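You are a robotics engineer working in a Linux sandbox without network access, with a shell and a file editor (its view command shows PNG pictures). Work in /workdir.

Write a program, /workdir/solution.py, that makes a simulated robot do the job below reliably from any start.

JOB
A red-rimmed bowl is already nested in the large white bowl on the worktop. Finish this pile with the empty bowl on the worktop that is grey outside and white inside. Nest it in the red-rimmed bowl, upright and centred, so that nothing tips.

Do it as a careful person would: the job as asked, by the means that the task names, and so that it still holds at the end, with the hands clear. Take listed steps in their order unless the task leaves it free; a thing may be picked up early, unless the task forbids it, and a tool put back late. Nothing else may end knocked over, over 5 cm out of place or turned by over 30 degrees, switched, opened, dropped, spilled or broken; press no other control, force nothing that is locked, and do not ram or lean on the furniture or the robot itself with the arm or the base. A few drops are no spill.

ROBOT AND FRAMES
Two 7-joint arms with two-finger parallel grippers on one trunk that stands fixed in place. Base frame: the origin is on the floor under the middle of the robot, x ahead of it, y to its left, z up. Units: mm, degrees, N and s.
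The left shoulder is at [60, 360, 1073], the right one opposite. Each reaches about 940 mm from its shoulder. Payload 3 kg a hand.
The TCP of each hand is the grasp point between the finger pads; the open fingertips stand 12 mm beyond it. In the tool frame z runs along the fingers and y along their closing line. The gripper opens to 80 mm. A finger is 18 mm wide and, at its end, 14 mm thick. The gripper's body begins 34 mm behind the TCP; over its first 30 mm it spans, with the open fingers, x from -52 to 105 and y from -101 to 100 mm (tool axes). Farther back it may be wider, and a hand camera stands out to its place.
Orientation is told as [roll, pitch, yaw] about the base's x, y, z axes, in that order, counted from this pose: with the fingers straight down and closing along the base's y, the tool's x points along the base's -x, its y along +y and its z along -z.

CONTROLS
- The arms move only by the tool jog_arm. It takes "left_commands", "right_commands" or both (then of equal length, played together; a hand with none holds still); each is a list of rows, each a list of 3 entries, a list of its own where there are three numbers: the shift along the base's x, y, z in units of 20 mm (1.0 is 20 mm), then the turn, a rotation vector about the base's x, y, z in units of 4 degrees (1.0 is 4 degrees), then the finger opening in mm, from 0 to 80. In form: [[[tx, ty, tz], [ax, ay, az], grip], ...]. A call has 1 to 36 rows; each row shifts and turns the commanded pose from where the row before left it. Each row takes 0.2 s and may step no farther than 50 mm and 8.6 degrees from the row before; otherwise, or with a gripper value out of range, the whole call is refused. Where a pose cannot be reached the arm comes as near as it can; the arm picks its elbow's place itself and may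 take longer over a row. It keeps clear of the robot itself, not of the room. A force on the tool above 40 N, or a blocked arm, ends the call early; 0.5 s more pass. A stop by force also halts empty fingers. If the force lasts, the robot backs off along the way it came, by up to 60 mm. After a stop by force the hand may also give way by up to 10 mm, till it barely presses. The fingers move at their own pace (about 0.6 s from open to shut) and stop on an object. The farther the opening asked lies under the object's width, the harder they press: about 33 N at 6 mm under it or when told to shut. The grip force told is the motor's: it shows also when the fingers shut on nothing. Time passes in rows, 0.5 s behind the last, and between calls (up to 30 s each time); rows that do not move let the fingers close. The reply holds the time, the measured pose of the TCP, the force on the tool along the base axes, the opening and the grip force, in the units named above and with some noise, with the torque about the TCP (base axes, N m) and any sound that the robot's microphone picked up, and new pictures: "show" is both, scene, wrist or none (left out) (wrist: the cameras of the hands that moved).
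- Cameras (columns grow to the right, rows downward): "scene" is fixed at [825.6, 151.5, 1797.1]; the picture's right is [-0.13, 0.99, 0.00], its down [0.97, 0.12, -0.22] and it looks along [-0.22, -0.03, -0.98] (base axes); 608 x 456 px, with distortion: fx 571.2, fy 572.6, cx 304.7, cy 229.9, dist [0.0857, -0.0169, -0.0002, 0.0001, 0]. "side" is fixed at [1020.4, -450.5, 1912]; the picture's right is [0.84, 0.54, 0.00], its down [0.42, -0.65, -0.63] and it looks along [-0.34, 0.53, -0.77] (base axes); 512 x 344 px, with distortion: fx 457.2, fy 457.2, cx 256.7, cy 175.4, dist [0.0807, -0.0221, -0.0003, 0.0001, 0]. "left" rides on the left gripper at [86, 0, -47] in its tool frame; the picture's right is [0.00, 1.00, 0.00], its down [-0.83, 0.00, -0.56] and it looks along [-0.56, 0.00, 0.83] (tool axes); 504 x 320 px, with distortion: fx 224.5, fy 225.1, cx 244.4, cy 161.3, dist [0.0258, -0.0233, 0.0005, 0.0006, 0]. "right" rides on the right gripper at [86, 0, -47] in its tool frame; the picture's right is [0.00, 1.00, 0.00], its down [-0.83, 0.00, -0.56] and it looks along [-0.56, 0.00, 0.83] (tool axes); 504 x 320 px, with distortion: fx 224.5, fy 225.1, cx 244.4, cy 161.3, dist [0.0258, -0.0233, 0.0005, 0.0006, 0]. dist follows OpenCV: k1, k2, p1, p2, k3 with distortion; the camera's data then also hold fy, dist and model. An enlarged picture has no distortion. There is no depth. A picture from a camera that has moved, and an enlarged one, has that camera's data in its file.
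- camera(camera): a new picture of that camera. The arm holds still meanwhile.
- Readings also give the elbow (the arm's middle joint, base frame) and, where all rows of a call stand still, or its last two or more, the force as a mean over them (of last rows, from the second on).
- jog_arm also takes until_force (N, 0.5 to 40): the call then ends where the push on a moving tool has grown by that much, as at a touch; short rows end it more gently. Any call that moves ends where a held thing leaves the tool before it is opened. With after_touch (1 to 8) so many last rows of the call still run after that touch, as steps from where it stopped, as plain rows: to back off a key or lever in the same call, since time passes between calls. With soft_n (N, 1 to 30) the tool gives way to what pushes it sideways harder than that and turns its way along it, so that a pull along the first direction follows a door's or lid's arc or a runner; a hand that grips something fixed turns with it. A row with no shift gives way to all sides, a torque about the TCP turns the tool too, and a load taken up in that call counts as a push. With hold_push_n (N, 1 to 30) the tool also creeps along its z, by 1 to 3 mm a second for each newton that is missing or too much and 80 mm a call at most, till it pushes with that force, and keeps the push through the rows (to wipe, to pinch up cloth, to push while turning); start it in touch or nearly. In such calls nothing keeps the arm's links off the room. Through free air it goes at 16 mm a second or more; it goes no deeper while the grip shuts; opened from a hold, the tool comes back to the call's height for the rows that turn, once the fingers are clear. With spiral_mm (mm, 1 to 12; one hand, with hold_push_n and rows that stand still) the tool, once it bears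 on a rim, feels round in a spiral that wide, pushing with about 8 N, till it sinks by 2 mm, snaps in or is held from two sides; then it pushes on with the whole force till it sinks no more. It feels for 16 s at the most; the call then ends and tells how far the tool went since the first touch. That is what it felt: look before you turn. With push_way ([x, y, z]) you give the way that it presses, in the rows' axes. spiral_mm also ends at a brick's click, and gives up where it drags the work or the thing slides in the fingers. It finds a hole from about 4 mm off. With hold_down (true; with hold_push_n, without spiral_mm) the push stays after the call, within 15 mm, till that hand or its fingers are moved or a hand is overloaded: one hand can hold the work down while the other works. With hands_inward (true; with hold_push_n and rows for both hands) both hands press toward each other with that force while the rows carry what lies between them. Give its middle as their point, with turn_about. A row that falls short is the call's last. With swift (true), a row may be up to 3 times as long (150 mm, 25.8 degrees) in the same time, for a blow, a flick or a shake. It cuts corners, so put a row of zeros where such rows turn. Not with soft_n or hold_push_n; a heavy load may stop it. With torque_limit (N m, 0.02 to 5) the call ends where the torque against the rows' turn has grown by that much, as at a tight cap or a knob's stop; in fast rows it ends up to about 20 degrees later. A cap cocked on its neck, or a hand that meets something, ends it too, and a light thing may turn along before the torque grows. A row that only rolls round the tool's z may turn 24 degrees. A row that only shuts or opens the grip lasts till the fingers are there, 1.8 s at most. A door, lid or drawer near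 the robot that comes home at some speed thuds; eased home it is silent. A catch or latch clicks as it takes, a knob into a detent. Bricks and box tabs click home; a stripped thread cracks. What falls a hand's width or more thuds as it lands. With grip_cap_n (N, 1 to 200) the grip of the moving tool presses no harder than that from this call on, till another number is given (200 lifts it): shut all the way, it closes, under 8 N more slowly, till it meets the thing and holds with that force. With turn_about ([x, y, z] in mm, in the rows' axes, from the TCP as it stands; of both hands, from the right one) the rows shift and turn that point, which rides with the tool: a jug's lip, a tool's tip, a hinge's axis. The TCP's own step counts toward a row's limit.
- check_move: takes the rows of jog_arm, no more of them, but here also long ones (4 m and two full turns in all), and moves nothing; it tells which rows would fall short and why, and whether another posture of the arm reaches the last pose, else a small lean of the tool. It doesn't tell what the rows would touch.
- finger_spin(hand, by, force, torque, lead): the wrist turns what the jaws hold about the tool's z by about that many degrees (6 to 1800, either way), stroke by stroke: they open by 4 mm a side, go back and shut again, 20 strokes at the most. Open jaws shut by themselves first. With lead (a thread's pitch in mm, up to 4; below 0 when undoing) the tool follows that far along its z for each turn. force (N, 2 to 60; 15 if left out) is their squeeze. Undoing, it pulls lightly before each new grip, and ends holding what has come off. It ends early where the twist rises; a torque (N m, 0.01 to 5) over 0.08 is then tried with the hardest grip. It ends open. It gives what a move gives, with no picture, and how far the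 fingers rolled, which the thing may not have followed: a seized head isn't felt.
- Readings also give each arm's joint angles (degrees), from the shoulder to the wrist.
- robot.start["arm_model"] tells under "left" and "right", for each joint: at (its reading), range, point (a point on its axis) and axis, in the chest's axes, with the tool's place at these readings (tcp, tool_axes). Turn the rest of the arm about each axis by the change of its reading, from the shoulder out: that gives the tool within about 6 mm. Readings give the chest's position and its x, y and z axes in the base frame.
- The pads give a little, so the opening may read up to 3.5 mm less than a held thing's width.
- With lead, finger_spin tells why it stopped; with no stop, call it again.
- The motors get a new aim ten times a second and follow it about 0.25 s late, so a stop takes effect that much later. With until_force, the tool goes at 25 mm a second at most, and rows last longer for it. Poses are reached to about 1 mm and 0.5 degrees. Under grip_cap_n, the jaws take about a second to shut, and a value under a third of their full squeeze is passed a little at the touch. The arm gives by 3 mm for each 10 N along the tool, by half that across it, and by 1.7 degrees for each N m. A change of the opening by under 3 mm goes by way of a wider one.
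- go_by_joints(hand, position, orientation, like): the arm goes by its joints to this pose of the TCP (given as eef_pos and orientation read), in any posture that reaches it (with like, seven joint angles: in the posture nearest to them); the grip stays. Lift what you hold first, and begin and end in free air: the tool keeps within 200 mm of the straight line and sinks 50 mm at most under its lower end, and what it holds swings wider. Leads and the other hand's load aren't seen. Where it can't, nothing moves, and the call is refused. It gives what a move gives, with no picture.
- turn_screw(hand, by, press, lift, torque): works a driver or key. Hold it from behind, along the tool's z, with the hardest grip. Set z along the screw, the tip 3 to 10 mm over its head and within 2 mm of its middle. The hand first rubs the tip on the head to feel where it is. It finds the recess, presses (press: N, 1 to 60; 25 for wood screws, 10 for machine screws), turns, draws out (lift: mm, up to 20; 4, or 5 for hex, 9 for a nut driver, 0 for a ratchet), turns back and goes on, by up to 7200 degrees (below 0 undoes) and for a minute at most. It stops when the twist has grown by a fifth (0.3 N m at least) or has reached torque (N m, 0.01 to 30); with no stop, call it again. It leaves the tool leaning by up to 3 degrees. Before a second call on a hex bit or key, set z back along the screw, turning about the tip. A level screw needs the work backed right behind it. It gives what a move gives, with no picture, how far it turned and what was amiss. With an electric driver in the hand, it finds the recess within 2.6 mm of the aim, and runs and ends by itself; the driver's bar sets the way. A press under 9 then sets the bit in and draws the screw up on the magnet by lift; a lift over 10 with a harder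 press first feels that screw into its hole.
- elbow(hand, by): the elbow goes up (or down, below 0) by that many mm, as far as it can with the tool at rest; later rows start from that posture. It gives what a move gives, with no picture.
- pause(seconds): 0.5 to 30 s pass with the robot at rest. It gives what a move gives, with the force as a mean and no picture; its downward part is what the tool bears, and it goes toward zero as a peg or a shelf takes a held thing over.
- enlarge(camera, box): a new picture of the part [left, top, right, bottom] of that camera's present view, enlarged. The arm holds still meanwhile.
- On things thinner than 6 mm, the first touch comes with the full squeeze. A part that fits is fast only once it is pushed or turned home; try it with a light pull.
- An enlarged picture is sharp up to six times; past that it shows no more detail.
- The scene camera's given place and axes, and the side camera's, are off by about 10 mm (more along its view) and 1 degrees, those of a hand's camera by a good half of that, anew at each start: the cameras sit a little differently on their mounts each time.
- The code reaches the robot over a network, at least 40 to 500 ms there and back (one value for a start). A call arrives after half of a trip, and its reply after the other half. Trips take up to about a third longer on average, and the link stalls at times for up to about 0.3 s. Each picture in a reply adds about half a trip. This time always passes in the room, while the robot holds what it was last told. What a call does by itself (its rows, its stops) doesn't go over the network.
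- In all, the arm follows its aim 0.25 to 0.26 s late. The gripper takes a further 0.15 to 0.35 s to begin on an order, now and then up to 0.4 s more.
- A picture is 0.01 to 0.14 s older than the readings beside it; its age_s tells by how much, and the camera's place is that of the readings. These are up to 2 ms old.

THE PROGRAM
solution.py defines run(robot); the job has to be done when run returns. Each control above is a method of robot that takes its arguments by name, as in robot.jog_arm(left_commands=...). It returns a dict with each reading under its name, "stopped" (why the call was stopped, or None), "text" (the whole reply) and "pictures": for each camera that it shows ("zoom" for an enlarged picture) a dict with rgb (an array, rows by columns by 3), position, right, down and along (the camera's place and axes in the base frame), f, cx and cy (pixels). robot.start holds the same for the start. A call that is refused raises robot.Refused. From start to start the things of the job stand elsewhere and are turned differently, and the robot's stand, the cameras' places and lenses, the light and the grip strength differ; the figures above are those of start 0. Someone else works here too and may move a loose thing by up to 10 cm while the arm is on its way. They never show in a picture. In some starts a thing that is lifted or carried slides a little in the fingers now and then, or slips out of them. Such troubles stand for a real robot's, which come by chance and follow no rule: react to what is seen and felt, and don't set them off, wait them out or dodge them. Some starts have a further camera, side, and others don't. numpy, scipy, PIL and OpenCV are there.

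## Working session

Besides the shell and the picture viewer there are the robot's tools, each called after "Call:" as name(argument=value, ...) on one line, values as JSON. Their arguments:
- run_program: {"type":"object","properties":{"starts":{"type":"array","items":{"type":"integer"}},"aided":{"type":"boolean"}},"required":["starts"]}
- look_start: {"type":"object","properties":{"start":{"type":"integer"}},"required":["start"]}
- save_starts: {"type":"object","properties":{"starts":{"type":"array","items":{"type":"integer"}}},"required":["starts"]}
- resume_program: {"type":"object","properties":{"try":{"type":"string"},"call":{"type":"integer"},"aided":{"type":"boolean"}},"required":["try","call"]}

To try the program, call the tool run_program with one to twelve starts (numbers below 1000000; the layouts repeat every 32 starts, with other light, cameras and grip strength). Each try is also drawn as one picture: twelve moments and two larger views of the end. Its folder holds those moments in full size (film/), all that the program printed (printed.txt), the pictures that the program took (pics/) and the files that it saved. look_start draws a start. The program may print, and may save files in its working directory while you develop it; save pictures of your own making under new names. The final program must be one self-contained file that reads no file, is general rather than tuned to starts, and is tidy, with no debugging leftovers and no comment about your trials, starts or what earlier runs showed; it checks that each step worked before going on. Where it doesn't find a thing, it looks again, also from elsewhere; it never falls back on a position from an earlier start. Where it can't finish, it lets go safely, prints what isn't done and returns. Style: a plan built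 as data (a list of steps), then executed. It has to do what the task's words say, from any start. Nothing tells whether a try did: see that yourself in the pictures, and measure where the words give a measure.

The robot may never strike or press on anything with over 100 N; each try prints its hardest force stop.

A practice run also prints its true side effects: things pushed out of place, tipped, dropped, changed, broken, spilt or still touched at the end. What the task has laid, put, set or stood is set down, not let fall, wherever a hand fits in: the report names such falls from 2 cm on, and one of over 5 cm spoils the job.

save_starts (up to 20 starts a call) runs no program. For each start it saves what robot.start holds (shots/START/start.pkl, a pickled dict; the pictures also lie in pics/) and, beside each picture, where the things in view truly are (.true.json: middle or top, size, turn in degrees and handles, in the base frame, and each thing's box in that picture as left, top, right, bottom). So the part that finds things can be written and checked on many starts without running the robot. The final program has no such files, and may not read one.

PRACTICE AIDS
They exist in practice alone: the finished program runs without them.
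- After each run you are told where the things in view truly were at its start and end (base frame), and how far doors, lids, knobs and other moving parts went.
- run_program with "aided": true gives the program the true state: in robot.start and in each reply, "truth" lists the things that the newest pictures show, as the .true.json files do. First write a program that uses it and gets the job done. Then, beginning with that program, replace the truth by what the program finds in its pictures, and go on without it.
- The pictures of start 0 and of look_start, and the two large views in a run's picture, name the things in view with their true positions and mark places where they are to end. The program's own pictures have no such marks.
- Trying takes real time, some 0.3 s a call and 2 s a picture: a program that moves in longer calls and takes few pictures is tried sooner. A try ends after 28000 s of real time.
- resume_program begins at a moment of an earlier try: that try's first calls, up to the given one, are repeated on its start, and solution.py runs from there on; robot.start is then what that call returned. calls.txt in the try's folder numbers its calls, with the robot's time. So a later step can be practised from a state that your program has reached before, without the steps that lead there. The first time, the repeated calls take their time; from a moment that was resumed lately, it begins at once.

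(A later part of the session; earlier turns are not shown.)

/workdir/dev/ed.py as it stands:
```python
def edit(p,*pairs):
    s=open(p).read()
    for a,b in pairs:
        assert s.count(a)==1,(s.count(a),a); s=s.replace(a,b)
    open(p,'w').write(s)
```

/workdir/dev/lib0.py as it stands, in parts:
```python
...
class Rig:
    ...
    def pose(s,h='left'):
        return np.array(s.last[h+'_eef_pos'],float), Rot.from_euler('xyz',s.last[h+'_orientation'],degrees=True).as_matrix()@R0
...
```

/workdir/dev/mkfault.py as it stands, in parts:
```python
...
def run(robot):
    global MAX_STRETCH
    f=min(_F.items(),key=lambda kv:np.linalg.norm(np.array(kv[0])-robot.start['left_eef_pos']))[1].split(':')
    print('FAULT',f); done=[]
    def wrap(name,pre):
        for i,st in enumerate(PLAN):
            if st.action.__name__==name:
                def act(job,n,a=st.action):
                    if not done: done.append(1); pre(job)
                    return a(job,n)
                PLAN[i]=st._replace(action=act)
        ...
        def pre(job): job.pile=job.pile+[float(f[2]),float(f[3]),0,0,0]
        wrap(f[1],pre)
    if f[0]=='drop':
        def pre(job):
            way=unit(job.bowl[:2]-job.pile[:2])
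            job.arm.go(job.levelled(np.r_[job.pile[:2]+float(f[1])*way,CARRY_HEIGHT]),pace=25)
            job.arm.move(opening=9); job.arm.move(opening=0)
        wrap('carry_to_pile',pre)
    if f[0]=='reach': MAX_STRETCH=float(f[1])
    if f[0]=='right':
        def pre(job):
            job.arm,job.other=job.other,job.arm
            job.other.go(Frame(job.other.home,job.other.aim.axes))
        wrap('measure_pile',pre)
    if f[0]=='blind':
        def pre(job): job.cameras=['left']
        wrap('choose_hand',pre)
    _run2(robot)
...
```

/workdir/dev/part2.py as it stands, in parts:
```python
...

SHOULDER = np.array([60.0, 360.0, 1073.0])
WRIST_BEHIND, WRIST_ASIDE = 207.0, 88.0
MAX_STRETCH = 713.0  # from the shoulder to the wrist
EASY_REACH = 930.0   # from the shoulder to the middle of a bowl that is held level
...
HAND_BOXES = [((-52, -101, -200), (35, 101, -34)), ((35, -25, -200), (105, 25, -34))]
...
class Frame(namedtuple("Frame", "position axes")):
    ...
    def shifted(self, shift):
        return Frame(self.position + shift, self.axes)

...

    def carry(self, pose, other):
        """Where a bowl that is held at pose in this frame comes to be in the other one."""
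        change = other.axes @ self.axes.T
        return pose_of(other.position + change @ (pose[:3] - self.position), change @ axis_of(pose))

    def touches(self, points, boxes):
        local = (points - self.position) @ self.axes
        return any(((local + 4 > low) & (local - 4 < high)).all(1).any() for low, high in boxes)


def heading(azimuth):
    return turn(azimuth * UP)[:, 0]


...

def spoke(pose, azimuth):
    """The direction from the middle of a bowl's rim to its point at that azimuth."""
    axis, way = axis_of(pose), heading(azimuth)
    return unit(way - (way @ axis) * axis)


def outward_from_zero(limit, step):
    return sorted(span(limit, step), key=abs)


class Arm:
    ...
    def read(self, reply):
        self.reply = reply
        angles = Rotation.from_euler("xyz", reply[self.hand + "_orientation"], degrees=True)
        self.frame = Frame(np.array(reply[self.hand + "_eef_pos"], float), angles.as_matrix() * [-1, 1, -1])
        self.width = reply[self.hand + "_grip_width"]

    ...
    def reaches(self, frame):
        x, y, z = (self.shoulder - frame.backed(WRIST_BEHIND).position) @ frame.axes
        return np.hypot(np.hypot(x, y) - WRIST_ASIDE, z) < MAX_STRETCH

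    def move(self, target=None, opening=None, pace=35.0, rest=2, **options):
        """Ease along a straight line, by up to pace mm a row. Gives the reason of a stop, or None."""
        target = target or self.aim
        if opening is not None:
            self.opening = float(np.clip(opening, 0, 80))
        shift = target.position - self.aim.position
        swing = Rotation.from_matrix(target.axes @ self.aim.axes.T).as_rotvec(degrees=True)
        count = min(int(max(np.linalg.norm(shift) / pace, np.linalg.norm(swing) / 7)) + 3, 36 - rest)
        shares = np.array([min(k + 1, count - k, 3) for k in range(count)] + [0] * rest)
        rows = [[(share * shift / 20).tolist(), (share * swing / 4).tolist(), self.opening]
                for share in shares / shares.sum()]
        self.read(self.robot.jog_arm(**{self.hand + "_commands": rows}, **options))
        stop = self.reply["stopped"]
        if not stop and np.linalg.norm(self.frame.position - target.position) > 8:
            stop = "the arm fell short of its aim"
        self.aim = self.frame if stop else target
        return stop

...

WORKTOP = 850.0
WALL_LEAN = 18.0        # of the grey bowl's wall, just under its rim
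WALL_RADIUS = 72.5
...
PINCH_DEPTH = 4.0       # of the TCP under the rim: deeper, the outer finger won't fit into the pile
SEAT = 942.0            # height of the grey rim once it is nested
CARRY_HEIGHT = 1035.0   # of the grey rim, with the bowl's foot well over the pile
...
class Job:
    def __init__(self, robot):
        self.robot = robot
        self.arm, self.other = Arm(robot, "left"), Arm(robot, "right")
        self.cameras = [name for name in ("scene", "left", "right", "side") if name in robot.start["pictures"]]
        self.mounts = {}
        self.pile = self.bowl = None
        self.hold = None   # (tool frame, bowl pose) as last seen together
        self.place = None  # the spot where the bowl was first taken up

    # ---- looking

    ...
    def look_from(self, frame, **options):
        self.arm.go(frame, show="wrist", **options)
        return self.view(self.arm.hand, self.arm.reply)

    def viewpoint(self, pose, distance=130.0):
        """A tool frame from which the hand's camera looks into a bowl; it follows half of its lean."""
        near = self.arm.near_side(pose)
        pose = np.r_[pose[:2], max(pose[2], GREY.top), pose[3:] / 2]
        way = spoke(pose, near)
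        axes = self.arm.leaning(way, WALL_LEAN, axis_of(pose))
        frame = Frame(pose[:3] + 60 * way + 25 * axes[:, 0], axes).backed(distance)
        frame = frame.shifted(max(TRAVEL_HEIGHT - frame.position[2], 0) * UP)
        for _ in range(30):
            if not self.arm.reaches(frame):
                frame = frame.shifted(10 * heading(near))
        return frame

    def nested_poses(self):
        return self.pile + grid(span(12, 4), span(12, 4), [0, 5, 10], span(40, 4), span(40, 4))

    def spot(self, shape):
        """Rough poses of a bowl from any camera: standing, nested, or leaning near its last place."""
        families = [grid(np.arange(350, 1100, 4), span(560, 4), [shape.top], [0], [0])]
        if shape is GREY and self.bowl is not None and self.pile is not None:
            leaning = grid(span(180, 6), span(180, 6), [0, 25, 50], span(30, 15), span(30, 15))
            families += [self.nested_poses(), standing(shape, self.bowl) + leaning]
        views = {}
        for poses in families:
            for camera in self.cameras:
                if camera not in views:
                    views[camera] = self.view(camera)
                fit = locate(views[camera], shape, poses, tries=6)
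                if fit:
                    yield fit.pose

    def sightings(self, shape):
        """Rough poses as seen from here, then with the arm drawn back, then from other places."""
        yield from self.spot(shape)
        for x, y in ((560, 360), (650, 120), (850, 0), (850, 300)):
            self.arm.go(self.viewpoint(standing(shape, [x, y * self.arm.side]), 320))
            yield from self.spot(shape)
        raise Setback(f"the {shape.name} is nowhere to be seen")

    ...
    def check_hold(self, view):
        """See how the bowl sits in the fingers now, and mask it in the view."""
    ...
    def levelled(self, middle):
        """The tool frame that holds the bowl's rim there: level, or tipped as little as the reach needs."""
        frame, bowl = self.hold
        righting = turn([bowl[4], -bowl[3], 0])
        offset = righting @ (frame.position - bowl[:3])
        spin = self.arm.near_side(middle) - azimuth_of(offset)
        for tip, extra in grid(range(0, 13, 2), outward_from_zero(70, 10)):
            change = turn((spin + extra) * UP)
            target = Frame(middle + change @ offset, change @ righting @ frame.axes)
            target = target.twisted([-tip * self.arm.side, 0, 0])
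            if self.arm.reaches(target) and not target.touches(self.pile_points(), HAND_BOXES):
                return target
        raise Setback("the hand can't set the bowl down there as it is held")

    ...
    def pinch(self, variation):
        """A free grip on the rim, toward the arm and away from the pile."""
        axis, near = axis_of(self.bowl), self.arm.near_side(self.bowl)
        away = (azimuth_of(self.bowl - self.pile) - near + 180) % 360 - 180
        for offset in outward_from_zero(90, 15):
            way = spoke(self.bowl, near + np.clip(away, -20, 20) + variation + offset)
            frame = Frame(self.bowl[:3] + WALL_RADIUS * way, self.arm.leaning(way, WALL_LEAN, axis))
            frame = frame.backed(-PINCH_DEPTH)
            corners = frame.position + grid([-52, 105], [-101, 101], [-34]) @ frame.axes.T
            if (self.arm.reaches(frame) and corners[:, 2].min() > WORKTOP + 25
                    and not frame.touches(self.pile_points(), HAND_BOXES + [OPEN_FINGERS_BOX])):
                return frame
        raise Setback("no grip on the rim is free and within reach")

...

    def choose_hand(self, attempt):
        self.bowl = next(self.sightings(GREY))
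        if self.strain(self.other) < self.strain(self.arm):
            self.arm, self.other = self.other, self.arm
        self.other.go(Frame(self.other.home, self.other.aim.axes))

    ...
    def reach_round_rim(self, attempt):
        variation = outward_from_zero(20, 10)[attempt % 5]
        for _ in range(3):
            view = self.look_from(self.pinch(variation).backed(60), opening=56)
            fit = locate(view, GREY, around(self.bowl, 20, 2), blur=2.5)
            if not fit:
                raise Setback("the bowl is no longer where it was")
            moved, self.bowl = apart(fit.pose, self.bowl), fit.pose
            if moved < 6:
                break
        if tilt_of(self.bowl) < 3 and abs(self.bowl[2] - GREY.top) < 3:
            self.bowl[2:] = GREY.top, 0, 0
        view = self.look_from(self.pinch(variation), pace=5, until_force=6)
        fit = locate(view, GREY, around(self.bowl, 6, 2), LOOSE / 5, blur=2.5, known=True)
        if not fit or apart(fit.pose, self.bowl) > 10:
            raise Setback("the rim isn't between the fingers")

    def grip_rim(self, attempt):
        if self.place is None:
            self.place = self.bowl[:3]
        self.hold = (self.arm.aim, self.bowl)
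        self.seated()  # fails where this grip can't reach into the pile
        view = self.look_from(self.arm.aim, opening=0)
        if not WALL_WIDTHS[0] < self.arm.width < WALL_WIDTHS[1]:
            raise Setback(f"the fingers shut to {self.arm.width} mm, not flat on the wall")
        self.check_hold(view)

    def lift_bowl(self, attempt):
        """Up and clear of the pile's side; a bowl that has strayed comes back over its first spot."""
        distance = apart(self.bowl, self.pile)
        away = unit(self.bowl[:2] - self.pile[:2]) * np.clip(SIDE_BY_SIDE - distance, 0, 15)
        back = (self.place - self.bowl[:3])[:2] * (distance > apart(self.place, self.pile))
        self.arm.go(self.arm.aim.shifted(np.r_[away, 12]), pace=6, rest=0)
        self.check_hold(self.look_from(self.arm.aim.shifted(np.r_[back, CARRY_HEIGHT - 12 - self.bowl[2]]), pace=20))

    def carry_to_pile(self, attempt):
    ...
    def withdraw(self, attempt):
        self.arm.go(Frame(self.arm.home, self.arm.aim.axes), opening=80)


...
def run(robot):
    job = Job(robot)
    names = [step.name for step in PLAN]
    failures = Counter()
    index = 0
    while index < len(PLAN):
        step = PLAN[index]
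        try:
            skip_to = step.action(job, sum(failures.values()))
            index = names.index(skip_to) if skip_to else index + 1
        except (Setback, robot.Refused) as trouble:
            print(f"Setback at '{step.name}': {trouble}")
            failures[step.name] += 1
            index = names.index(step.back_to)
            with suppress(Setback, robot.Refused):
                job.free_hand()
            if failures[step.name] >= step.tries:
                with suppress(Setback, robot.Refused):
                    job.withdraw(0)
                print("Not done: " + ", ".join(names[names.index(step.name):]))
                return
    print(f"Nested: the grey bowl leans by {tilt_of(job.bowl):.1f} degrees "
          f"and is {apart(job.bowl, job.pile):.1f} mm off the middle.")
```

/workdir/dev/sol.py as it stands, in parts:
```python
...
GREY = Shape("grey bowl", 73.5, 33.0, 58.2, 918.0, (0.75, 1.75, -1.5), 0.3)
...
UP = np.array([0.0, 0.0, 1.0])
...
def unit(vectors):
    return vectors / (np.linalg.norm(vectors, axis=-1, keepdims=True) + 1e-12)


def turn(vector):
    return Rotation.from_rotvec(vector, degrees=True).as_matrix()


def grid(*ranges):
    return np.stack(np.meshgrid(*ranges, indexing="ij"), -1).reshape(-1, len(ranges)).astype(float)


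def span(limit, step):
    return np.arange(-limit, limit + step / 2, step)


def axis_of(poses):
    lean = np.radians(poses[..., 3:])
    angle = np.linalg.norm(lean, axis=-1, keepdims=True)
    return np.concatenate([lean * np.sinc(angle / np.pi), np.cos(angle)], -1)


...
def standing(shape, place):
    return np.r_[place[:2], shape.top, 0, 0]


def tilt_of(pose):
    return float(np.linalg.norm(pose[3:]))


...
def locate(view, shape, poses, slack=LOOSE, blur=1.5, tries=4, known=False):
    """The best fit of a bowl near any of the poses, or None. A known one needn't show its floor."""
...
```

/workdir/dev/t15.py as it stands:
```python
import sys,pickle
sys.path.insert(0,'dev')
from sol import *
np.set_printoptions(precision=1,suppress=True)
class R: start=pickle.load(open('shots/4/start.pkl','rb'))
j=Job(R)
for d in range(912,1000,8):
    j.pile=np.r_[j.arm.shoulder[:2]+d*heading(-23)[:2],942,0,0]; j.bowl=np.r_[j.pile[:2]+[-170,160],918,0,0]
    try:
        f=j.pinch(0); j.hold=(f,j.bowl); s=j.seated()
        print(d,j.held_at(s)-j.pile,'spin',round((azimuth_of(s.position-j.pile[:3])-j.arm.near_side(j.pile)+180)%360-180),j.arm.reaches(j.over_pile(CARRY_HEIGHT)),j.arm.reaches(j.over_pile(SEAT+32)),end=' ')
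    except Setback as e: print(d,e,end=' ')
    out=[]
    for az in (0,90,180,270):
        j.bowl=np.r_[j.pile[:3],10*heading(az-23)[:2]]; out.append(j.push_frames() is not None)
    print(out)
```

```bash
cd /workdir && python - <<'E'
import sys; sys.path.insert(0,'dev')
from ed import edit
s=open('dev/part2.py').read()
a=s.index('    def spot(self'); b=s.index('    def sightings(self')
edit('dev/part2.py',
(s[a:b],'''    def leaning_poses(self):
        offsets = grid(span(180, 6), span(180, 6), [0, 25, 50], span(30, 15), span(30, 15))
        return standing(GREY, self.bowl) + offsets

    def propped_poses(self):
        """Of the grey bowl on its side, with its foot against the pile."""
        azimuth, distance, tilt, skew = grid(span(180, 2), range(140, 210, 4), range(40, 81, 5), span(20, 10)).T
        middles = standing(GREY, self.pile)[:3] + 4 * UP + distance[:, None] * heading(azimuth)
        return np.hstack([middles, tilt[:, None] * heading(azimuth + skew)[:, :2]])

    def spot(self, shape):
        """Rough poses of a bowl from any camera: standing, or as it may have landed after a slip."""
        families = [(grid(np.arange(350, 1100, 4), span(560, 4), [shape.top], [0], [0]), False)]
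        if shape is GREY and self.pile is not None:
            families += [(self.nested_poses(), False), (self.leaning_poses(), False), (self.propped_poses(), True)]
        views = {}
        for poses, known in families:
            for camera in self.cameras:
                view = views[camera] = views.get(camera) or self.view(camera)
                facing = (unit(view.origin - poses[:, :3]) * axis_of(poses)).sum(1) > 0.25
                fit = facing.any() and locate(view, shape, poses[facing], tries=6, known=known)
                if fit:
                    yield fit.pose

'''),
('''    return turn(azimuth * UP)[:, 0]
''','''    angle = np.radians(azimuth)
    return np.stack([np.cos(angle), np.sin(angle), 0 * angle], -1)
'''),
('''    axis, way = axis_of(pose), heading(azimuth)
    return unit(way - (way @ axis) * axis)
''','''    return tilting(pose) @ heading(azimuth)
'''),
('''def spoke(pose, azimuth):''','''def tilting(pose):
    """The turn that takes a level bowl to this pose."""
    return turn([-pose[4], pose[3], 0])


def spoke(pose, azimuth):'''),
('''righting = turn([bowl[4], -bowl[3], 0])''','''righting = tilting(bowl).T'''),
('''        for offset in outward_from_zero(90, 15):
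            way = spoke(self.bowl, near + np.clip(away, -20, 20) + variation + offset)
''','''        liked = np.clip(away, -20, 20) + variation
        for offset in sorted(self.arm.side * np.arange(-90, 161, 5), key=lambda offset: abs(offset - liked)):
            way = spoke(self.bowl, near + offset)
'''),
('''            corners = frame.position + grid([-52, 105], [-101, 101], [-34]) @ frame.axes.T
            if (self.arm.reaches(frame) and corners[:, 2].min() > WORKTOP + 25
''','''            if (self.arm.reaches(frame) and frame.clears_worktop()
'''),
('''    def touches(self, points, boxes):''','''    def clears_worktop(self):
        """Whether the hand stays off the worktop, and is steep enough to keep the arm over it."""
        corners = np.vstack([grid(*zip(*box)) for box in HAND_BOXES])
        return self.axes[2, 2] < -0.45 and self.position[2] + (corners @ self.axes[2]).min() > WORKTOP + 25

    def touches(self, points, boxes):'''),
('''WORKTOP = 850.0
''',''),
('''SHOULDER = np.array''','''WORKTOP = 850.0
SHOULDER = np.array'''),
('''    def carry(self, pose, other):''','''    def way_to(self, other):
        """The shift and the turn that lead to the other frame."""
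        swing = Rotation.from_matrix(other.axes @ self.axes.T)
        return other.position - self.position, swing.as_rotvec(degrees=True)

    def carry(self, pose, other):'''),
('''        shift = target.position - self.aim.position
        swing = Rotation.from_matrix(target.axes @ self.aim.axes.T).as_rotvec(degrees=True)
''','''        shift, swing = self.aim.way_to(target)
'''),
('''np.linalg.norm(self.frame.position - target.position) > 8:''','''np.linalg.norm(self.frame.way_to(target), axis=1).max() > 8:'''),
('''        self.check_hold(self.look_from(self.arm.aim.shifted(np.r_[back, CARRY_HEIGHT - 12 - self.bowl[2]]), pace=20))
''','''        rest = CARRY_HEIGHT + tilt_of(self.bowl) / 4 - self.bowl[2] - 12
        self.check_hold(self.look_from(self.arm.aim.shifted(np.r_[back, rest]), pace=20))
'''),
)
E
cat dev/part1.py dev/part2.py > dev/sol.py; python dev/t15.py | head -3;  python dev/mkfault.py 1=drop:120 6=drop:90 7=drop:110 11=drop:135 2=drop:100 9=drop:105 4=drop:100
```

```text
912 [ 0.  0.  5. -0. -0.] spin 0 True True [True, True, False, True]
920 [ 0.  0.  5. -0.  0.] spin 0 True True [True, True, False, True]
928 [ 0. -0.  5.  0. -0.] spin 0 True True [True, True, False, True]
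```

Call:
run_program(starts=[1,6,7,11,2,9,4], aided=true)

```text
start 1: the program ran to its end; ended at 126 s after 39 calls; force stops 0; side effects: none; picture: runs/015_start1/film.png
truly, at the start (base frame, mm): cereal bowl middle [803.0, 315.0, 884.0], turned -138.0 degrees; noodle bowl top [870.0, 21.0, 865.0], turned -45.0 degrees; dark red dishcloth middle [565.0, 378.0, 860.0], its own corners [[476.0, 381.0, 857.0], [564.0, 292.0, 857.0], [569.0, 294.0, 863.0], [480.0, 381.0, 863.0]], 52% lying open; domed steel lid middle [485.0, 559.0, 963.0], turned -45.0 degrees; shallow steel pan middle [485.0, 559.0, 896.0], turned -45.0 degrees; dark steel tray middle [547.0, 520.0, 858.0], turned -45.0 degrees; chopper cord middle [530.0, 641.0, 955.0]
truly, at the end (base frame, mm): cereal bowl middle [869.0, 19.0, 910.0], turned -175.0 degrees; noodle bowl top [869.0, 19.0, 865.0], turned -46.0 degrees; domed steel lid middle [485.0, 559.0, 963.0], turned -45.0 degrees; dark red dishcloth middle [565.0, 378.0, 860.0], its own corners [[476.0, 381.0, 857.0], [564.0, 292.0, 857.0], [569.0, 294.0, 863.0], [480.0, 381.0, 863.0]], 52% lying open; shallow steel pan middle [485.0, 559.0, 896.0], turned -45.0 degrees; chopper cord middle [530.0, 641.0, 955.0]; dark steel tray middle [547.0, 520.0, 858.0], turned -45.0 degrees
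truly, parts that move: top right drawer unit drawer slides from 0 (shut) to 495 (open) mm: 0 at the start, 0 to 0 on the way, 0 at the end; second right drawer unit drawer slides from 0 (shut) to 495 (open) mm: 0 at the start, 0 to 0 on the way, 0 at the end
FAULT ['drop', '120']
Setback at 'carry it to the pile': the bowl has slipped out of the fingers
Nested: the grey bowl leans by 0.5 degrees and is 1.1 mm off the middle.

start 6: the program ran to its end; ended at 127 s after 39 calls; force stops 0; side effects: none; picture: runs/015_start6/film.png
truly, at the start (base frame, mm): cereal bowl middle [665.0, 152.0, 884.0], turned -124.0 degrees; noodle bowl top [870.0, 22.0, 865.0], turned -45.0 degrees; domed steel lid middle [485.0, 559.0, 963.0], turned -45.0 degrees; dark red dishcloth middle [565.0, 379.0, 860.0], its own corners [[476.0, 381.0, 857.0], [564.0, 292.0, 857.0], [569.0, 294.0, 863.0], [480.0, 381.0, 863.0]], 52% lying open; shallow steel pan middle [485.0, 559.0, 896.0], turned -45.0 degrees; chopper cord middle [530.0, 642.0, 955.0]; dark steel tray middle [547.0, 521.0, 858.0], turned -45.0 degrees; cooker power key middle [275.0, 578.0, 910.0], slid to -0.0 (shut 0.0, open 2.0)
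truly, at the end (base frame, mm): cereal bowl middle [866.0, 24.0, 908.0], turned 154.0 degrees; noodle bowl top [866.0, 22.0, 865.0], turned -45.0 degrees; domed steel lid middle [485.0, 559.0, 963.0], turned -45.0 degrees; dark red dishcloth middle [565.0, 379.0, 860.0], its own corners [[476.0, 381.0, 857.0], [564.0, 292.0, 857.0], [569.0, 294.0, 863.0], [480.0, 381.0, 863.0]], 52% lying open; chopper cord middle [530.0, 642.0, 955.0]; shallow steel pan middle [485.0, 559.0, 896.0], turned -45.0 degrees; dark steel tray middle [547.0, 521.0, 858.0], turned -45.0 degrees; cooker power key middle [275.0, 578.0, 910.0], slid to -0.0 (shut 0.0, open 2.0)
truly, parts that move: cooker power key slides from 0 (shut) to 2 (open) mm: -0 at the start, -0 to -0 on the way, -0 at the end; top right drawer unit drawer slides from 0 (shut) to 495 (open) mm: 0 at the start, 0 to 0 on the way, 0 at the end; second right drawer unit drawer slides from 0 (shut) to 495 (open) mm: 0 at the start, 0 to 0 on the way, 0 at the end
FAULT ['drop', '90']
Setback at 'carry it to the pile': the bowl has slipped out of the fingers
Nested: the grey bowl leans by 0.9 degrees and is 1.4 mm off the middle.

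start 7: the program ran to its end; ended at 276 s after 78 calls; force stops 0; side effects: cereal bowl tipped; picture: runs/015_start7/film.png
truly, at the start (base frame, mm): cereal bowl middle [629.0, 222.0, 884.0], turned 99.0 degrees; noodle bowl top [870.0, 92.0, 865.0], turned -45.0 degrees; dark red dishcloth middle [565.0, 449.0, 860.0], its own corners [[476.0, 452.0, 857.0], [564.0, 362.0, 857.0], [569.0, 365.0, 863.0], [480.0, 452.0, 863.0]], 52% lying open; domed steel lid middle [485.0, 629.0, 963.0], turned -45.0 degrees; shallow steel pan middle [485.0, 629.0, 896.0], turned -45.0 degrees
truly, at the end (base frame, mm): cereal bowl middle [745.0, 160.0, 919.0], turned 76.0 degrees; noodle bowl top [870.0, 91.0, 865.0], turned -45.0 degrees; domed steel lid middle [485.0, 629.0, 963.0], turned -45.0 degrees; dark red dishcloth middle [565.0, 449.0, 860.0], its own corners [[476.0, 452.0, 857.0], [564.0, 362.0, 857.0], [569.0, 365.0, 863.0], [480.0, 452.0, 863.0]], 52% lying open; shallow steel pan middle [485.0, 629.0, 896.0], turned -45.0 degrees
truly, parts that move: top right drawer unit drawer slides from 0 (shut) to 495 (open) mm: 0 at the start, 0 to 0 on the way, 0 at the end; cooker power key slides from 0 (shut) to 2 (open) mm: -0 at the start, -0 to -0 on the way, -0 at the end
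FAULT ['drop', '110']
Setback at 'carry it to the pile': the bowl has slipped out of the fingers
Setback at 'reach round the rim': the arm fell short of its aim
Setback at 'reach round the rim': the arm fell short of its aim
Setback at 'reach round the rim': the arm fell short of its aim
Setback at 'reach round the rim': the arm fell short of its aim
Setback at 'reach round the rim': the arm fell short of its aim
Setback at 'reach round the rim': the arm fell short of its aim
Not done: reach round the rim, grip the rim, lift the bowl, carry it to the pile, lower it into the pile, let go, level the bowl, withdraw

start 11: the program ran to its end; ended at 145 s after 45 calls; force stops 0; side effects: none; picture: runs/015_start11/film.png
truly, at the start (base frame, mm): cereal bowl middle [689.0, 162.0, 884.0], turned -59.0 degrees; noodle bowl top [870.0, 21.0, 865.0], turned -45.0 degrees; dark red dishcloth middle [565.0, 378.0, 860.0], its own corners [[476.0, 381.0, 857.0], [564.0, 292.0, 857.0], [569.0, 294.0, 863.0], [480.0, 381.0, 863.0]], 52% lying open; domed steel lid middle [485.0, 559.0, 963.0], turned -45.0 degrees; dark steel tray middle [547.0, 520.0, 858.0], turned -45.0 degrees; shallow steel pan middle [485.0, 559.0, 896.0], turned -45.0 degrees; chopper cord middle [530.0, 641.0, 955.0]; chopper plug middle [942.0, 475.0, 928.0], turned -45.0 degrees
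truly, at the end (base frame, mm): cereal bowl middle [867.0, 23.0, 908.0], turned 36.0 degrees; noodle bowl top [867.0, 23.0, 865.0], turned -45.0 degrees; domed steel lid middle [485.0, 559.0, 963.0], turned -45.0 degrees; dark red dishcloth middle [565.0, 378.0, 860.0], its own corners [[476.0, 381.0, 857.0], [564.0, 292.0, 857.0], [569.0, 294.0, 863.0], [480.0, 381.0, 863.0]], 52% lying open; shallow steel pan middle [485.0, 559.0, 896.0], turned -45.0 degrees; chopper cord middle [530.0, 641.0, 955.0]; dark steel tray middle [547.0, 520.0, 858.0], turned -45.0 degrees; cooker power key middle [275.0, 578.0, 910.0], slid to -0.0 (shut 0.0, open 2.0)
truly, parts that move: top right drawer unit drawer slides from 0 (shut) to 495 (open) mm: 0 at the start, 0 to 0 on the way, 0 at the end; second right drawer unit drawer slides from 0 (shut) to 495 (open) mm: 0 at the start, 0 to 0 on the way, 0 at the end; cooker power key slides from 0 (shut) to 2 (open) mm: -0 at the start, -0 to -0 on the way, -0 at the end
FAULT ['drop', '135']
Setback at 'carry it to the pile': the bowl has slipped out of the fingers
Nested: the grey bowl leans by 0.3 degrees and is 1.7 mm off the middle.

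start 2: the program ran to its end; ended at 152 s after 45 calls; force stops 0; side effects: none; picture: runs/015_start2/film.png
truly, at the start (base frame, mm): cereal bowl middle [701.0, 268.0, 884.0], turned -142.0 degrees; noodle bowl top [870.0, 22.0, 865.0], turned -45.0 degrees; dark red dishcloth middle [565.0, 379.0, 860.0], its own corners [[476.0, 381.0, 857.0], [564.0, 292.0, 857.0], [569.0, 294.0, 863.0], [480.0, 381.0, 863.0]], 52% lying open; domed steel lid middle [485.0, 559.0, 963.0], turned -45.0 degrees; shallow steel pan middle [485.0, 559.0, 896.0], turned -45.0 degrees; dark steel tray middle [547.0, 521.0, 858.0], turned -45.0 degrees; chopper cord middle [530.0, 642.0, 955.0]
truly, at the end (base frame, mm): cereal bowl middle [868.0, 22.0, 908.0], turned 154.0 degrees; noodle bowl top [868.0, 21.0, 865.0], turned -46.0 degrees; domed steel lid middle [485.0, 559.0, 963.0], turned -45.0 degrees; dark red dishcloth middle [565.0, 379.0, 860.0], its own corners [[476.0, 381.0, 857.0], [564.0, 292.0, 857.0], [569.0, 294.0, 863.0], [480.0, 381.0, 863.0]], 52% lying open; chopper cord middle [530.0, 642.0, 955.0]; shallow steel pan middle [485.0, 559.0, 896.0], turned -45.0 degrees; dark steel tray middle [547.0, 521.0, 858.0], turned -45.0 degrees
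truly, parts that move: top right drawer unit drawer slides from 0 (shut) to 495 (open) mm: 0 at the start, 0 to 0 on the way, 0 at the end; second right drawer unit drawer slides from 0 (shut) to 495 (open) mm: 0 at the start, 0 to 0 on the way, 0 at the end; cooker power key slides from 0 (shut) to 2 (open) mm: -0 at the start, -0 to -0 on the way, -0 at the end
FAULT ['drop', '100']
Setback at 'carry it to the pile': the bowl has slipped out of the fingers
Nested: the grey bowl leans by 0.7 degrees and is 1.0 mm off the middle.

start 9: the program ran to its end; ended at 149 s after 45 calls; force stops 0; side effects: none; picture: runs/015_start9/film.png
truly, at the start (base frame, mm): cereal bowl middle [736.0, 145.0, 884.0], turned 26.0 degrees; noodle bowl top [905.0, -14.0, 865.0], turned -45.0 degrees; domed steel lid middle [520.0, 523.0, 963.0], turned -45.0 degrees; dark red dishcloth middle [600.0, 343.0, 860.0], its own corners [[512.0, 346.0, 857.0], [599.0, 256.0, 857.0], [605.0, 258.0, 863.0], [515.0, 345.0, 863.0]], 52% lying open; shallow steel pan middle [520.0, 523.0, 896.0], turned -45.0 degrees; noodle bowl middle [905.0, -14.0, 899.0], turned -45.0 degrees
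truly, at the end (base frame, mm): cereal bowl middle [905.0, -14.0, 908.0], turned -44.0 degrees; noodle bowl top [904.0, -15.0, 865.0], turned -45.0 degrees; domed steel lid middle [520.0, 523.0, 963.0], turned -45.0 degrees; chopper cord middle [566.0, 606.0, 955.0]; shallow steel pan middle [520.0, 523.0, 896.0], turned -45.0 degrees; dark red dishcloth middle [600.0, 343.0, 860.0], its own corners [[512.0, 346.0, 857.0], [599.0, 256.0, 857.0], [605.0, 258.0, 863.0], [515.0, 345.0, 863.0]], 52% lying open; cooker power key middle [311.0, 542.0, 910.0], slid to -0.0 (shut 0.0, open 2.0); dark steel tray middle [583.0, 485.0, 858.0], turned -45.0 degrees
truly, parts that move: top right drawer unit drawer slides from 0 (shut) to 495 (open) mm: 0 at the start, 0 to 0 on the way, 0 at the end; second right drawer unit drawer slides from 0 (shut) to 495 (open) mm: 0 at the start, 0 to 0 on the way, 0 at the end; cooker power key slides from 0 (shut) to 2 (open) mm: -0 at the start, -0 to -0 on the way, -0 at the end
FAULT ['drop', '105']
Setback at 'carry it to the pile': the bowl has slipped out of the fingers
Nested: the grey bowl leans by 1.9 degrees and is 0.8 mm off the middle.

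start 4: the program ran to its end; ended at 146 s after 45 calls; force stops 0; side effects: none; picture: runs/015_start4/film.png
truly, at the start (base frame, mm): cereal bowl middle [824.0, 280.0, 884.0], turned 131.0 degrees; noodle bowl top [905.0, -14.0, 865.0], turned -45.0 degrees; domed steel lid middle [520.0, 523.0, 963.0], turned -45.0 degrees; dark red dishcloth middle [600.0, 343.0, 860.0], its own corners [[512.0, 346.0, 857.0], [599.0, 256.0, 857.0], [605.0, 258.0, 863.0], [515.0, 345.0, 863.0]], 52% lying open; shallow steel pan middle [520.0, 523.0, 896.0], turned -45.0 degrees; chopper cord middle [566.0, 606.0, 955.0]; cooker power key middle [311.0, 542.0, 910.0], slid to -0.0 (shut 0.0, open 2.0); dark steel tray middle [583.0, 485.0, 858.0], turned -45.0 degrees
truly, at the end (base frame, mm): cereal bowl middle [905.0, -15.0, 909.0], turned 78.0 degrees; noodle bowl top [903.0, -14.0, 865.0], turned -45.0 degrees; domed steel lid middle [520.0, 523.0, 963.0], turned -45.0 degrees; chopper cord middle [566.0, 606.0, 955.0]; shallow steel pan middle [520.0, 523.0, 896.0], turned -45.0 degrees; dark red dishcloth middle [600.0, 343.0, 860.0], its own corners [[512.0, 346.0, 857.0], [599.0, 256.0, 857.0], [605.0, 258.0, 863.0], [515.0, 345.0, 863.0]], 52% lying open; cooker power key middle [311.0, 542.0, 910.0], slid to -0.0 (shut 0.0, open 2.0); dark steel tray middle [583.0, 485.0, 858.0], turned -45.0 degrees
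truly, parts that move: cooker power key slides from 0 (shut) to 2 (open) mm: -0 at the start, -0 to -0 on the way, -0 at the end; top right drawer unit drawer slides from 0 (shut) to 495 (open) mm: 0 at the start, 0 to 0 on the way, 0 at the end; second right drawer unit drawer slides from 0 (shut) to 495 (open) mm: 0 at the start, 0 to 0 on the way, 0 at the end
FAULT ['drop', '100']
Setback at 'carry it to the pile': the bowl has slipped out of the fingers
Nested: the grey bowl leans by 2.3 degrees and is 0.9 mm off the middle.
```

```bash
cd /workdir && python - <<'E'
import pickle,glob
for d in sorted(glob.glob('runs/015_*')):
    L=pickle.load(open(d+'/log.pkl','rb')); print(d)
    for i,(who,r,T) in enumerate(L):
        if i>15 and (who.startswith('grip') or (d.endswith('t7') and who.startswith('reach') and i<50)):
            print('  ',i+1,who,r['left_eef_pos'],r['left_orientation'],r['left_joint angles'],r['left_elbow'],T['cereal bowl']['tilt'])
E
```

```text
runs/015_start1
   29 grip_rim [768.3, 168.0, 930.6] [7.4, -43.0, -68.3] [-12.3, 36.5, 29.6, 102.4, 45.7, 20.7, -97.5] [309.8, 371.5, 1285.6] 44
runs/015_start11
   29 grip_rim [751.6, 190.3, 913.6] [26.9, 26.1, 166.9] [-38.0, 49.6, 53.8, 106.1, -14.1, 21.5, -189.7] [311.8, 474.3, 1241.9] 27
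runs/015_start2
   29 grip_rim [732.3, 121.4, 964.4] [-39.9, -53.0, 6.3] [-13.0, 32.4, 37.2, 102.9, 130.4, 10.7, -131.4] [288.5, 361.7, 1303.4] 71
runs/015_start4
   29 grip_rim [789.2, 116.7, 931.7] [4.1, -45.4, -54.3] [-6.5, 41.3, 30.6, 97.8, 42.3, 9.5, -81.7] [325.4, 346.6, 1268.6] 48
runs/015_start6
   29 grip_rim [699.7, 48.4, 930.3] [5.4, -44.0, -14.9] [74.5, 46.0, -44.6, 107.2, 74.4, 2.1, -36.4] [186.0, 118.1, 1250.9] 44
runs/015_start7
   32 reach_round_rim [625.5, 212.7, 1025.5] [25.2, -55.9, -54.4] [127.4, -20.0, -113.5, 147.1, -1.5, -32.8, -36.7] [204.5, 422.1, 1358.6] 74
   39 reach_round_rim [626.3, 215.2, 1024.1] [26.4, -55.4, -56.2] [126.7, -20.8, -113.3, 147.0, -2.0, -32.6, -38.4] [205.6, 429.2, 1359.0] 74
   48 reach_round_rim [625.6, 217.7, 1023.1] [30.0, -53.9, -60.4] [126.2, -20.9, -112.8, 147.3, -1.3, -32.7, -41.9] [204.5, 429.5, 1358.8] 74
runs/015_start9
   29 grip_rim [741.9, 48.9, 930.9] [7.1, -43.3, -29.8] [39.9, 37.5, -10.3, 103.9, 47.1, -5.3, -41.3] [264.3, 208.0, 1275.7] 45
```

```bash
cd /workdir && sed -i 's/(self, attempt):/(self):/' dev/part2.py && python - <<'E'
import sys; sys.path.insert(0,'dev')
from ed import edit
edit('dev/part2.py',
('''it follows half of its lean.''','''it follows a part of its lean.'''),
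('''pose[3:] / 2]''','''pose[3:] / max(2, tilt_of(pose) / 15)]'''),
('''        variation = outward_from_zero(20, 10)[attempt % 5]
''','''        variation = self.arm.side * GRIP_VARIATIONS[self.misses % len(GRIP_VARIATIONS)]
        self.misses += 1
'''),
('''not flat on the wall")
        self.check_hold(view)
''','''not flat on the wall")
        self.check_hold(view)
        self.misses = 0
'''),
('''was first taken up
''','''was first taken up
        self.misses = 0    # reaches for the rim since the last good grip
'''),
('''SEAT = 942.0 ''','''GRIP_VARIATIONS = (0, 15, -15, 160, 45, -45)  # round the rim, where a grip doesn't come about
SEAT = 942.0 '''),
('''step.action(job, sum(failures.values()))''','''step.action(job)'''),
('''job.withdraw(0)''','''job.withdraw()'''))
edit('dev/mkfault.py',('def act(job,n,a=st.action)','def act(job,a=st.action)'),('return a(job,n)','return a(job)'),
("    if f[0]=='reach':","    if f[0]=='easy': EASY_REACH=float(f[1])\n    if f[0]=='reach':"),('global MAX_STRETCH','global MAX_STRETCH,EASY_REACH'),
("    if f[0]=='blind':","""    if f[0]=='swap':
        Job.strain=lambda s,arm: -arm.side*100 if s.pile is None else arm.side*100
    if f[0]=='blind':"""))
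E
cat dev/part1.py dev/part2.py > dev/sol.py; python dev/mkfault.py 7=drop:110 2=drop:112 1=drop:112 8=swap 5=drop:55 10=drop:110
```

```text
(no output)
```

Call:
run_program(starts=[7,2,1,8,5,10], aided=true)

```text
start 7: the program ran to its end; ended at 151 s after 44 calls; force stops 0; side effects: none; picture: runs/016_start7/film.png
truly, at the start (base frame, mm): cereal bowl middle [629.0, 222.0, 884.0], turned 99.0 degrees; noodle bowl top [870.0, 92.0, 865.0], turned -45.0 degrees; dark red dishcloth middle [565.0, 449.0, 860.0], its own corners [[476.0, 452.0, 857.0], [564.0, 362.0, 857.0], [569.0, 365.0, 863.0], [480.0, 452.0, 863.0]], 52% lying open; domed steel lid middle [485.0, 629.0, 963.0], turned -45.0 degrees; shallow steel pan middle [485.0, 629.0, 896.0], turned -45.0 degrees
truly, at the end (base frame, mm): cereal bowl middle [868.0, 90.0, 910.0], turned 4.0 degrees; noodle bowl top [868.0, 92.0, 865.0], turned -46.0 degrees; domed steel lid middle [485.0, 629.0, 963.0], turned -45.0 degrees; dark red dishcloth middle [565.0, 449.0, 860.0], its own corners [[476.0, 452.0, 857.0], [564.0, 362.0, 857.0], [569.0, 365.0, 863.0], [480.0, 452.0, 863.0]], 52% lying open; shallow steel pan middle [485.0, 629.0, 896.0], turned -45.0 degrees
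truly, parts that move: top right drawer unit drawer slides from 0 (shut) to 495 (open) mm: 0 at the start, 0 to 0 on the way, 0 at the end; cooker power key slides from 0 (shut) to 2 (open) mm: -0 at the start, -0 to -0 on the way, -0 at the end; second right drawer unit drawer slides from 0 (shut) to 495 (open) mm: 0 at the start, 0 to 0 on the way, 0 at the end
FAULT ['drop', '110']
Setback at 'carry it to the pile': the bowl has slipped out of the fingers
Nested: the grey bowl leans by 2.3 degrees and is 1.1 mm off the middle.

start 2: the program ran to its end; ended at 147 s after 45 calls; force stops 0; side effects: none; picture: runs/016_start2/film.png
truly, at the start (base frame, mm): cereal bowl middle [701.0, 268.0, 884.0], turned -142.0 degrees; noodle bowl top [870.0, 22.0, 865.0], turned -45.0 degrees; dark red dishcloth middle [565.0, 379.0, 860.0], its own corners [[476.0, 381.0, 857.0], [564.0, 292.0, 857.0], [569.0, 294.0, 863.0], [480.0, 381.0, 863.0]], 52% lying open; domed steel lid middle [485.0, 559.0, 963.0], turned -45.0 degrees; shallow steel pan middle [485.0, 559.0, 896.0], turned -45.0 degrees; dark steel tray middle [547.0, 521.0, 858.0], turned -45.0 degrees; chopper cord middle [530.0, 642.0, 955.0]
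truly, at the end (base frame, mm): cereal bowl middle [869.0, 21.0, 909.0], turned 149.0 degrees; noodle bowl top [869.0, 21.0, 865.0], turned -46.0 degrees; domed steel lid middle [485.0, 559.0, 963.0], turned -45.0 degrees; dark red dishcloth middle [565.0, 379.0, 860.0], its own corners [[476.0, 381.0, 857.0], [564.0, 292.0, 857.0], [569.0, 294.0, 863.0], [480.0, 381.0, 863.0]], 52% lying open; chopper cord middle [530.0, 642.0, 955.0]; shallow steel pan middle [485.0, 559.0, 896.0], turned -45.0 degrees; dark steel tray middle [547.0, 521.0, 858.0], turned -45.0 degrees
truly, parts that move: top right drawer unit drawer slides from 0 (shut) to 495 (open) mm: 0 at the start, 0 to 0 on the way, 0 at the end; second right drawer unit drawer slides from 0 (shut) to 495 (open) mm: 0 at the start, 0 to 0 on the way, 0 at the end; cooker power key slides from 0 (shut) to 2 (open) mm: -0 at the start, -0 to -0 on the way, -0 at the end
FAULT ['drop', '112']
Setback at 'carry it to the pile': the bowl has slipped out of the fingers
Nested: the grey bowl leans by 1.0 degrees and is 0.9 mm off the middle.

start 1: the program ran to its end; ended at 153 s after 45 calls; force stops 0; side effects: none; picture: runs/016_start1/film.png
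truly, at the start (base frame, mm): cereal bowl middle [803.0, 315.0, 884.0], turned -138.0 degrees; noodle bowl top [870.0, 21.0, 865.0], turned -45.0 degrees; dark red dishcloth middle [565.0, 378.0, 860.0], its own corners [[476.0, 381.0, 857.0], [564.0, 292.0, 857.0], [569.0, 294.0, 863.0], [480.0, 381.0, 863.0]], 52% lying open; domed steel lid middle [485.0, 559.0, 963.0], turned -45.0 degrees; shallow steel pan middle [485.0, 559.0, 896.0], turned -45.0 degrees; dark steel tray middle [547.0, 520.0, 858.0], turned -45.0 degrees; chopper cord middle [530.0, 641.0, 955.0]
truly, at the end (base frame, mm): cereal bowl middle [870.0, 21.0, 909.0], turned 173.0 degrees; noodle bowl top [870.0, 22.0, 865.0], turned -46.0 degrees; domed steel lid middle [485.0, 559.0, 963.0], turned -45.0 degrees; dark red dishcloth middle [565.0, 378.0, 860.0], its own corners [[476.0, 381.0, 857.0], [564.0, 292.0, 857.0], [569.0, 294.0, 863.0], [480.0, 381.0, 863.0]], 52% lying open; chopper cord middle [530.0, 641.0, 955.0]; shallow steel pan middle [485.0, 559.0, 896.0], turned -45.0 degrees; dark steel tray middle [547.0, 520.0, 858.0], turned -45.0 degrees
truly, parts that move: top right drawer unit drawer slides from 0 (shut) to 495 (open) mm: 0 at the start, 0 to 0 on the way, 0 at the end; second right drawer unit drawer slides from 0 (shut) to 495 (open) mm: 0 at the start, 0 to 0 on the way, 0 at the end
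FAULT ['drop', '112']
Setback at 'carry it to the pile': the bowl has slipped out of the fingers
Nested: the grey bowl leans by 1.4 degrees and is 1.3 mm off the middle.

start 8: the program ran to its end; ended at 85 s after 27 calls; force stops 0; side effects: none; picture: runs/016_start8/film.png
truly, at the start (base frame, mm): cereal bowl middle [699.0, 81.0, 884.0], turned -132.0 degrees; noodle bowl top [905.0, -14.0, 865.0], turned -45.0 degrees; domed steel lid middle [520.0, 523.0, 963.0], turned -45.0 degrees; dark red dishcloth middle [600.0, 343.0, 860.0], its own corners [[512.0, 346.0, 857.0], [599.0, 257.0, 857.0], [605.0, 259.0, 863.0], [515.0, 346.0, 863.0]], 52% lying open; shallow steel pan middle [520.0, 523.0, 896.0], turned -45.0 degrees; dark steel tray middle [582.0, 485.0, 858.0], turned -45.0 degrees; chopper cord middle [565.0, 606.0, 955.0]
truly, at the end (base frame, mm): cereal bowl middle [901.0, -15.0, 908.0], turned -125.0 degrees; noodle bowl top [902.0, -15.0, 865.0], turned -45.0 degrees; domed steel lid middle [520.0, 523.0, 963.0], turned -45.0 degrees; chopper cord middle [565.0, 606.0, 955.0]; shallow steel pan middle [520.0, 523.0, 896.0], turned -45.0 degrees; dark red dishcloth middle [600.0, 343.0, 860.0], its own corners [[512.0, 346.0, 857.0], [599.0, 257.0, 857.0], [605.0, 259.0, 863.0], [515.0, 346.0, 863.0]], 52% lying open; cooker power key middle [310.0, 542.0, 910.0], slid to -0.0 (shut 0.0, open 2.0); dark steel tray middle [582.0, 485.0, 858.0], turned -45.0 degrees
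truly, parts that move: top right drawer unit drawer slides from 0 (shut) to 495 (open) mm: 0 at the start, 0 to 0 on the way, 0 at the end; cooker power key slides from 0 (shut) to 2 (open) mm: -0 at the start, -0 to -0 on the way, -0 at the end; cooker more key slides from 0 (shut) to 2 (open) mm: -0 at the start, -0 to -0 on the way, -0 at the end; second right drawer unit drawer slides from 0 (shut) to 495 (open) mm: 0 at the start, 0 to 0 on the way, 0 at the end
FAULT ['swap']
Nested: the grey bowl leans by 0.8 degrees and is 1.1 mm off the middle.

start 5: the program ran to its end; ended at 85 s after 29 calls; force stops 0; side effects: none; picture: runs/016_start5/film.png
truly, at the start (base frame, mm): cereal bowl middle [706.0, 253.0, 884.0], turned -46.0 degrees; noodle bowl top [870.0, 92.0, 865.0], turned -45.0 degrees; dark red dishcloth middle [565.0, 449.0, 860.0], its own corners [[476.0, 452.0, 857.0], [564.0, 363.0, 857.0], [569.0, 365.0, 863.0], [480.0, 452.0, 863.0]], 52% lying open; domed steel lid middle [485.0, 630.0, 963.0], turned -45.0 degrees
truly, at the end (base frame, mm): cereal bowl middle [875.0, 87.0, 909.0], turned -28.0 degrees; noodle bowl top [872.0, 89.0, 865.0], turned -46.0 degrees; domed steel lid middle [485.0, 630.0, 963.0], turned -45.0 degrees; dark red dishcloth middle [565.0, 449.0, 860.0], its own corners [[476.0, 452.0, 857.0], [564.0, 363.0, 857.0], [569.0, 365.0, 863.0], [480.0, 452.0, 863.0]], 52% lying open; shallow steel pan middle [485.0, 630.0, 896.0], turned -45.0 degrees
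truly, parts that move: top right drawer unit drawer slides from 0 (shut) to 495 (open) mm: 0 at the start, 0 to 0 on the way, 0 at the end
FAULT ['drop', '55']
Setback at 'carry it to the pile': the bowl has slipped out of the fingers
Setback at 'level the bowl': the red rim isn't in view
Setback at 'level the bowl': the red rim isn't in view
Not done: level the bowl, withdraw

start 10: the program ran to its end; ended at 441 s after 99 calls; force stops 0; side effects: cereal bowl broken; picture: runs/016_start10/film.png
truly, at the start (base frame, mm): cereal bowl middle [621.0, 190.0, 884.0], turned -137.0 degrees; noodle bowl top [834.0, 57.0, 865.0], turned -45.0 degrees; dark red dishcloth middle [530.0, 414.0, 860.0], its own corners [[441.0, 416.0, 857.0], [528.0, 327.0, 857.0], [534.0, 329.0, 863.0], [444.0, 416.0, 863.0]], 52% lying open; domed steel lid middle [449.0, 594.0, 963.0], turned -45.0 degrees; noodle bowl middle [834.0, 57.0, 899.0], turned -45.0 degrees; shallow steel pan middle [449.0, 594.0, 896.0], turned -45.0 degrees; large white bowl middle [834.0, 57.0, 893.0], turned -45.0 degrees; dark steel tray middle [512.0, 556.0, 858.0], turned -45.0 degrees
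truly, at the end (base frame, mm): cereal bowl middle [18853.0, -8428.0, -60030.0], turned 49.0 degrees; noodle bowl top [836.0, 56.0, 865.0], turned -45.0 degrees; domed steel lid middle [449.0, 594.0, 963.0], turned -45.0 degrees; dark red dishcloth middle [530.0, 414.0, 860.0], its own corners [[441.0, 416.0, 857.0], [528.0, 327.0, 857.0], [534.0, 329.0, 863.0], [444.0, 416.0, 863.0]], 52% lying open; shallow steel pan middle [449.0, 594.0, 896.0], turned -45.0 degrees; chopper cord middle [495.0, 677.0, 955.0]; dark steel tray middle [512.0, 556.0, 858.0], turned -45.0 degrees
truly, parts that move: top right drawer unit drawer slides from 0 (shut) to 495 (open) mm: 0 at the start, 0 to 0 on the way, 0 at the end
FAULT ['drop', '110']
Setback at 'carry it to the pile': the bowl has slipped out of the fingers
Setback at 'lift the bowl': stopped in row 9 (left hand): the held thing left the tool; the commanded pose is now the measured one
Setback at 'lift the bowl': stopped in row 10 (left hand): the held thing left the tool; the commanded pose is now the measured one
Setback at 'lift the bowl': the bowl has slipped out of the fingers
Setback at 'measure the bowl': the grey bowl is nowhere to be seen
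Setback at 'measure the bowl': the grey bowl is nowhere to be seen
Not done: measure the bowl, reach round the rim, grip the rim, lift the bowl, carry it to the pile, lower it into the pile, let go, level the bowl, withdraw
```

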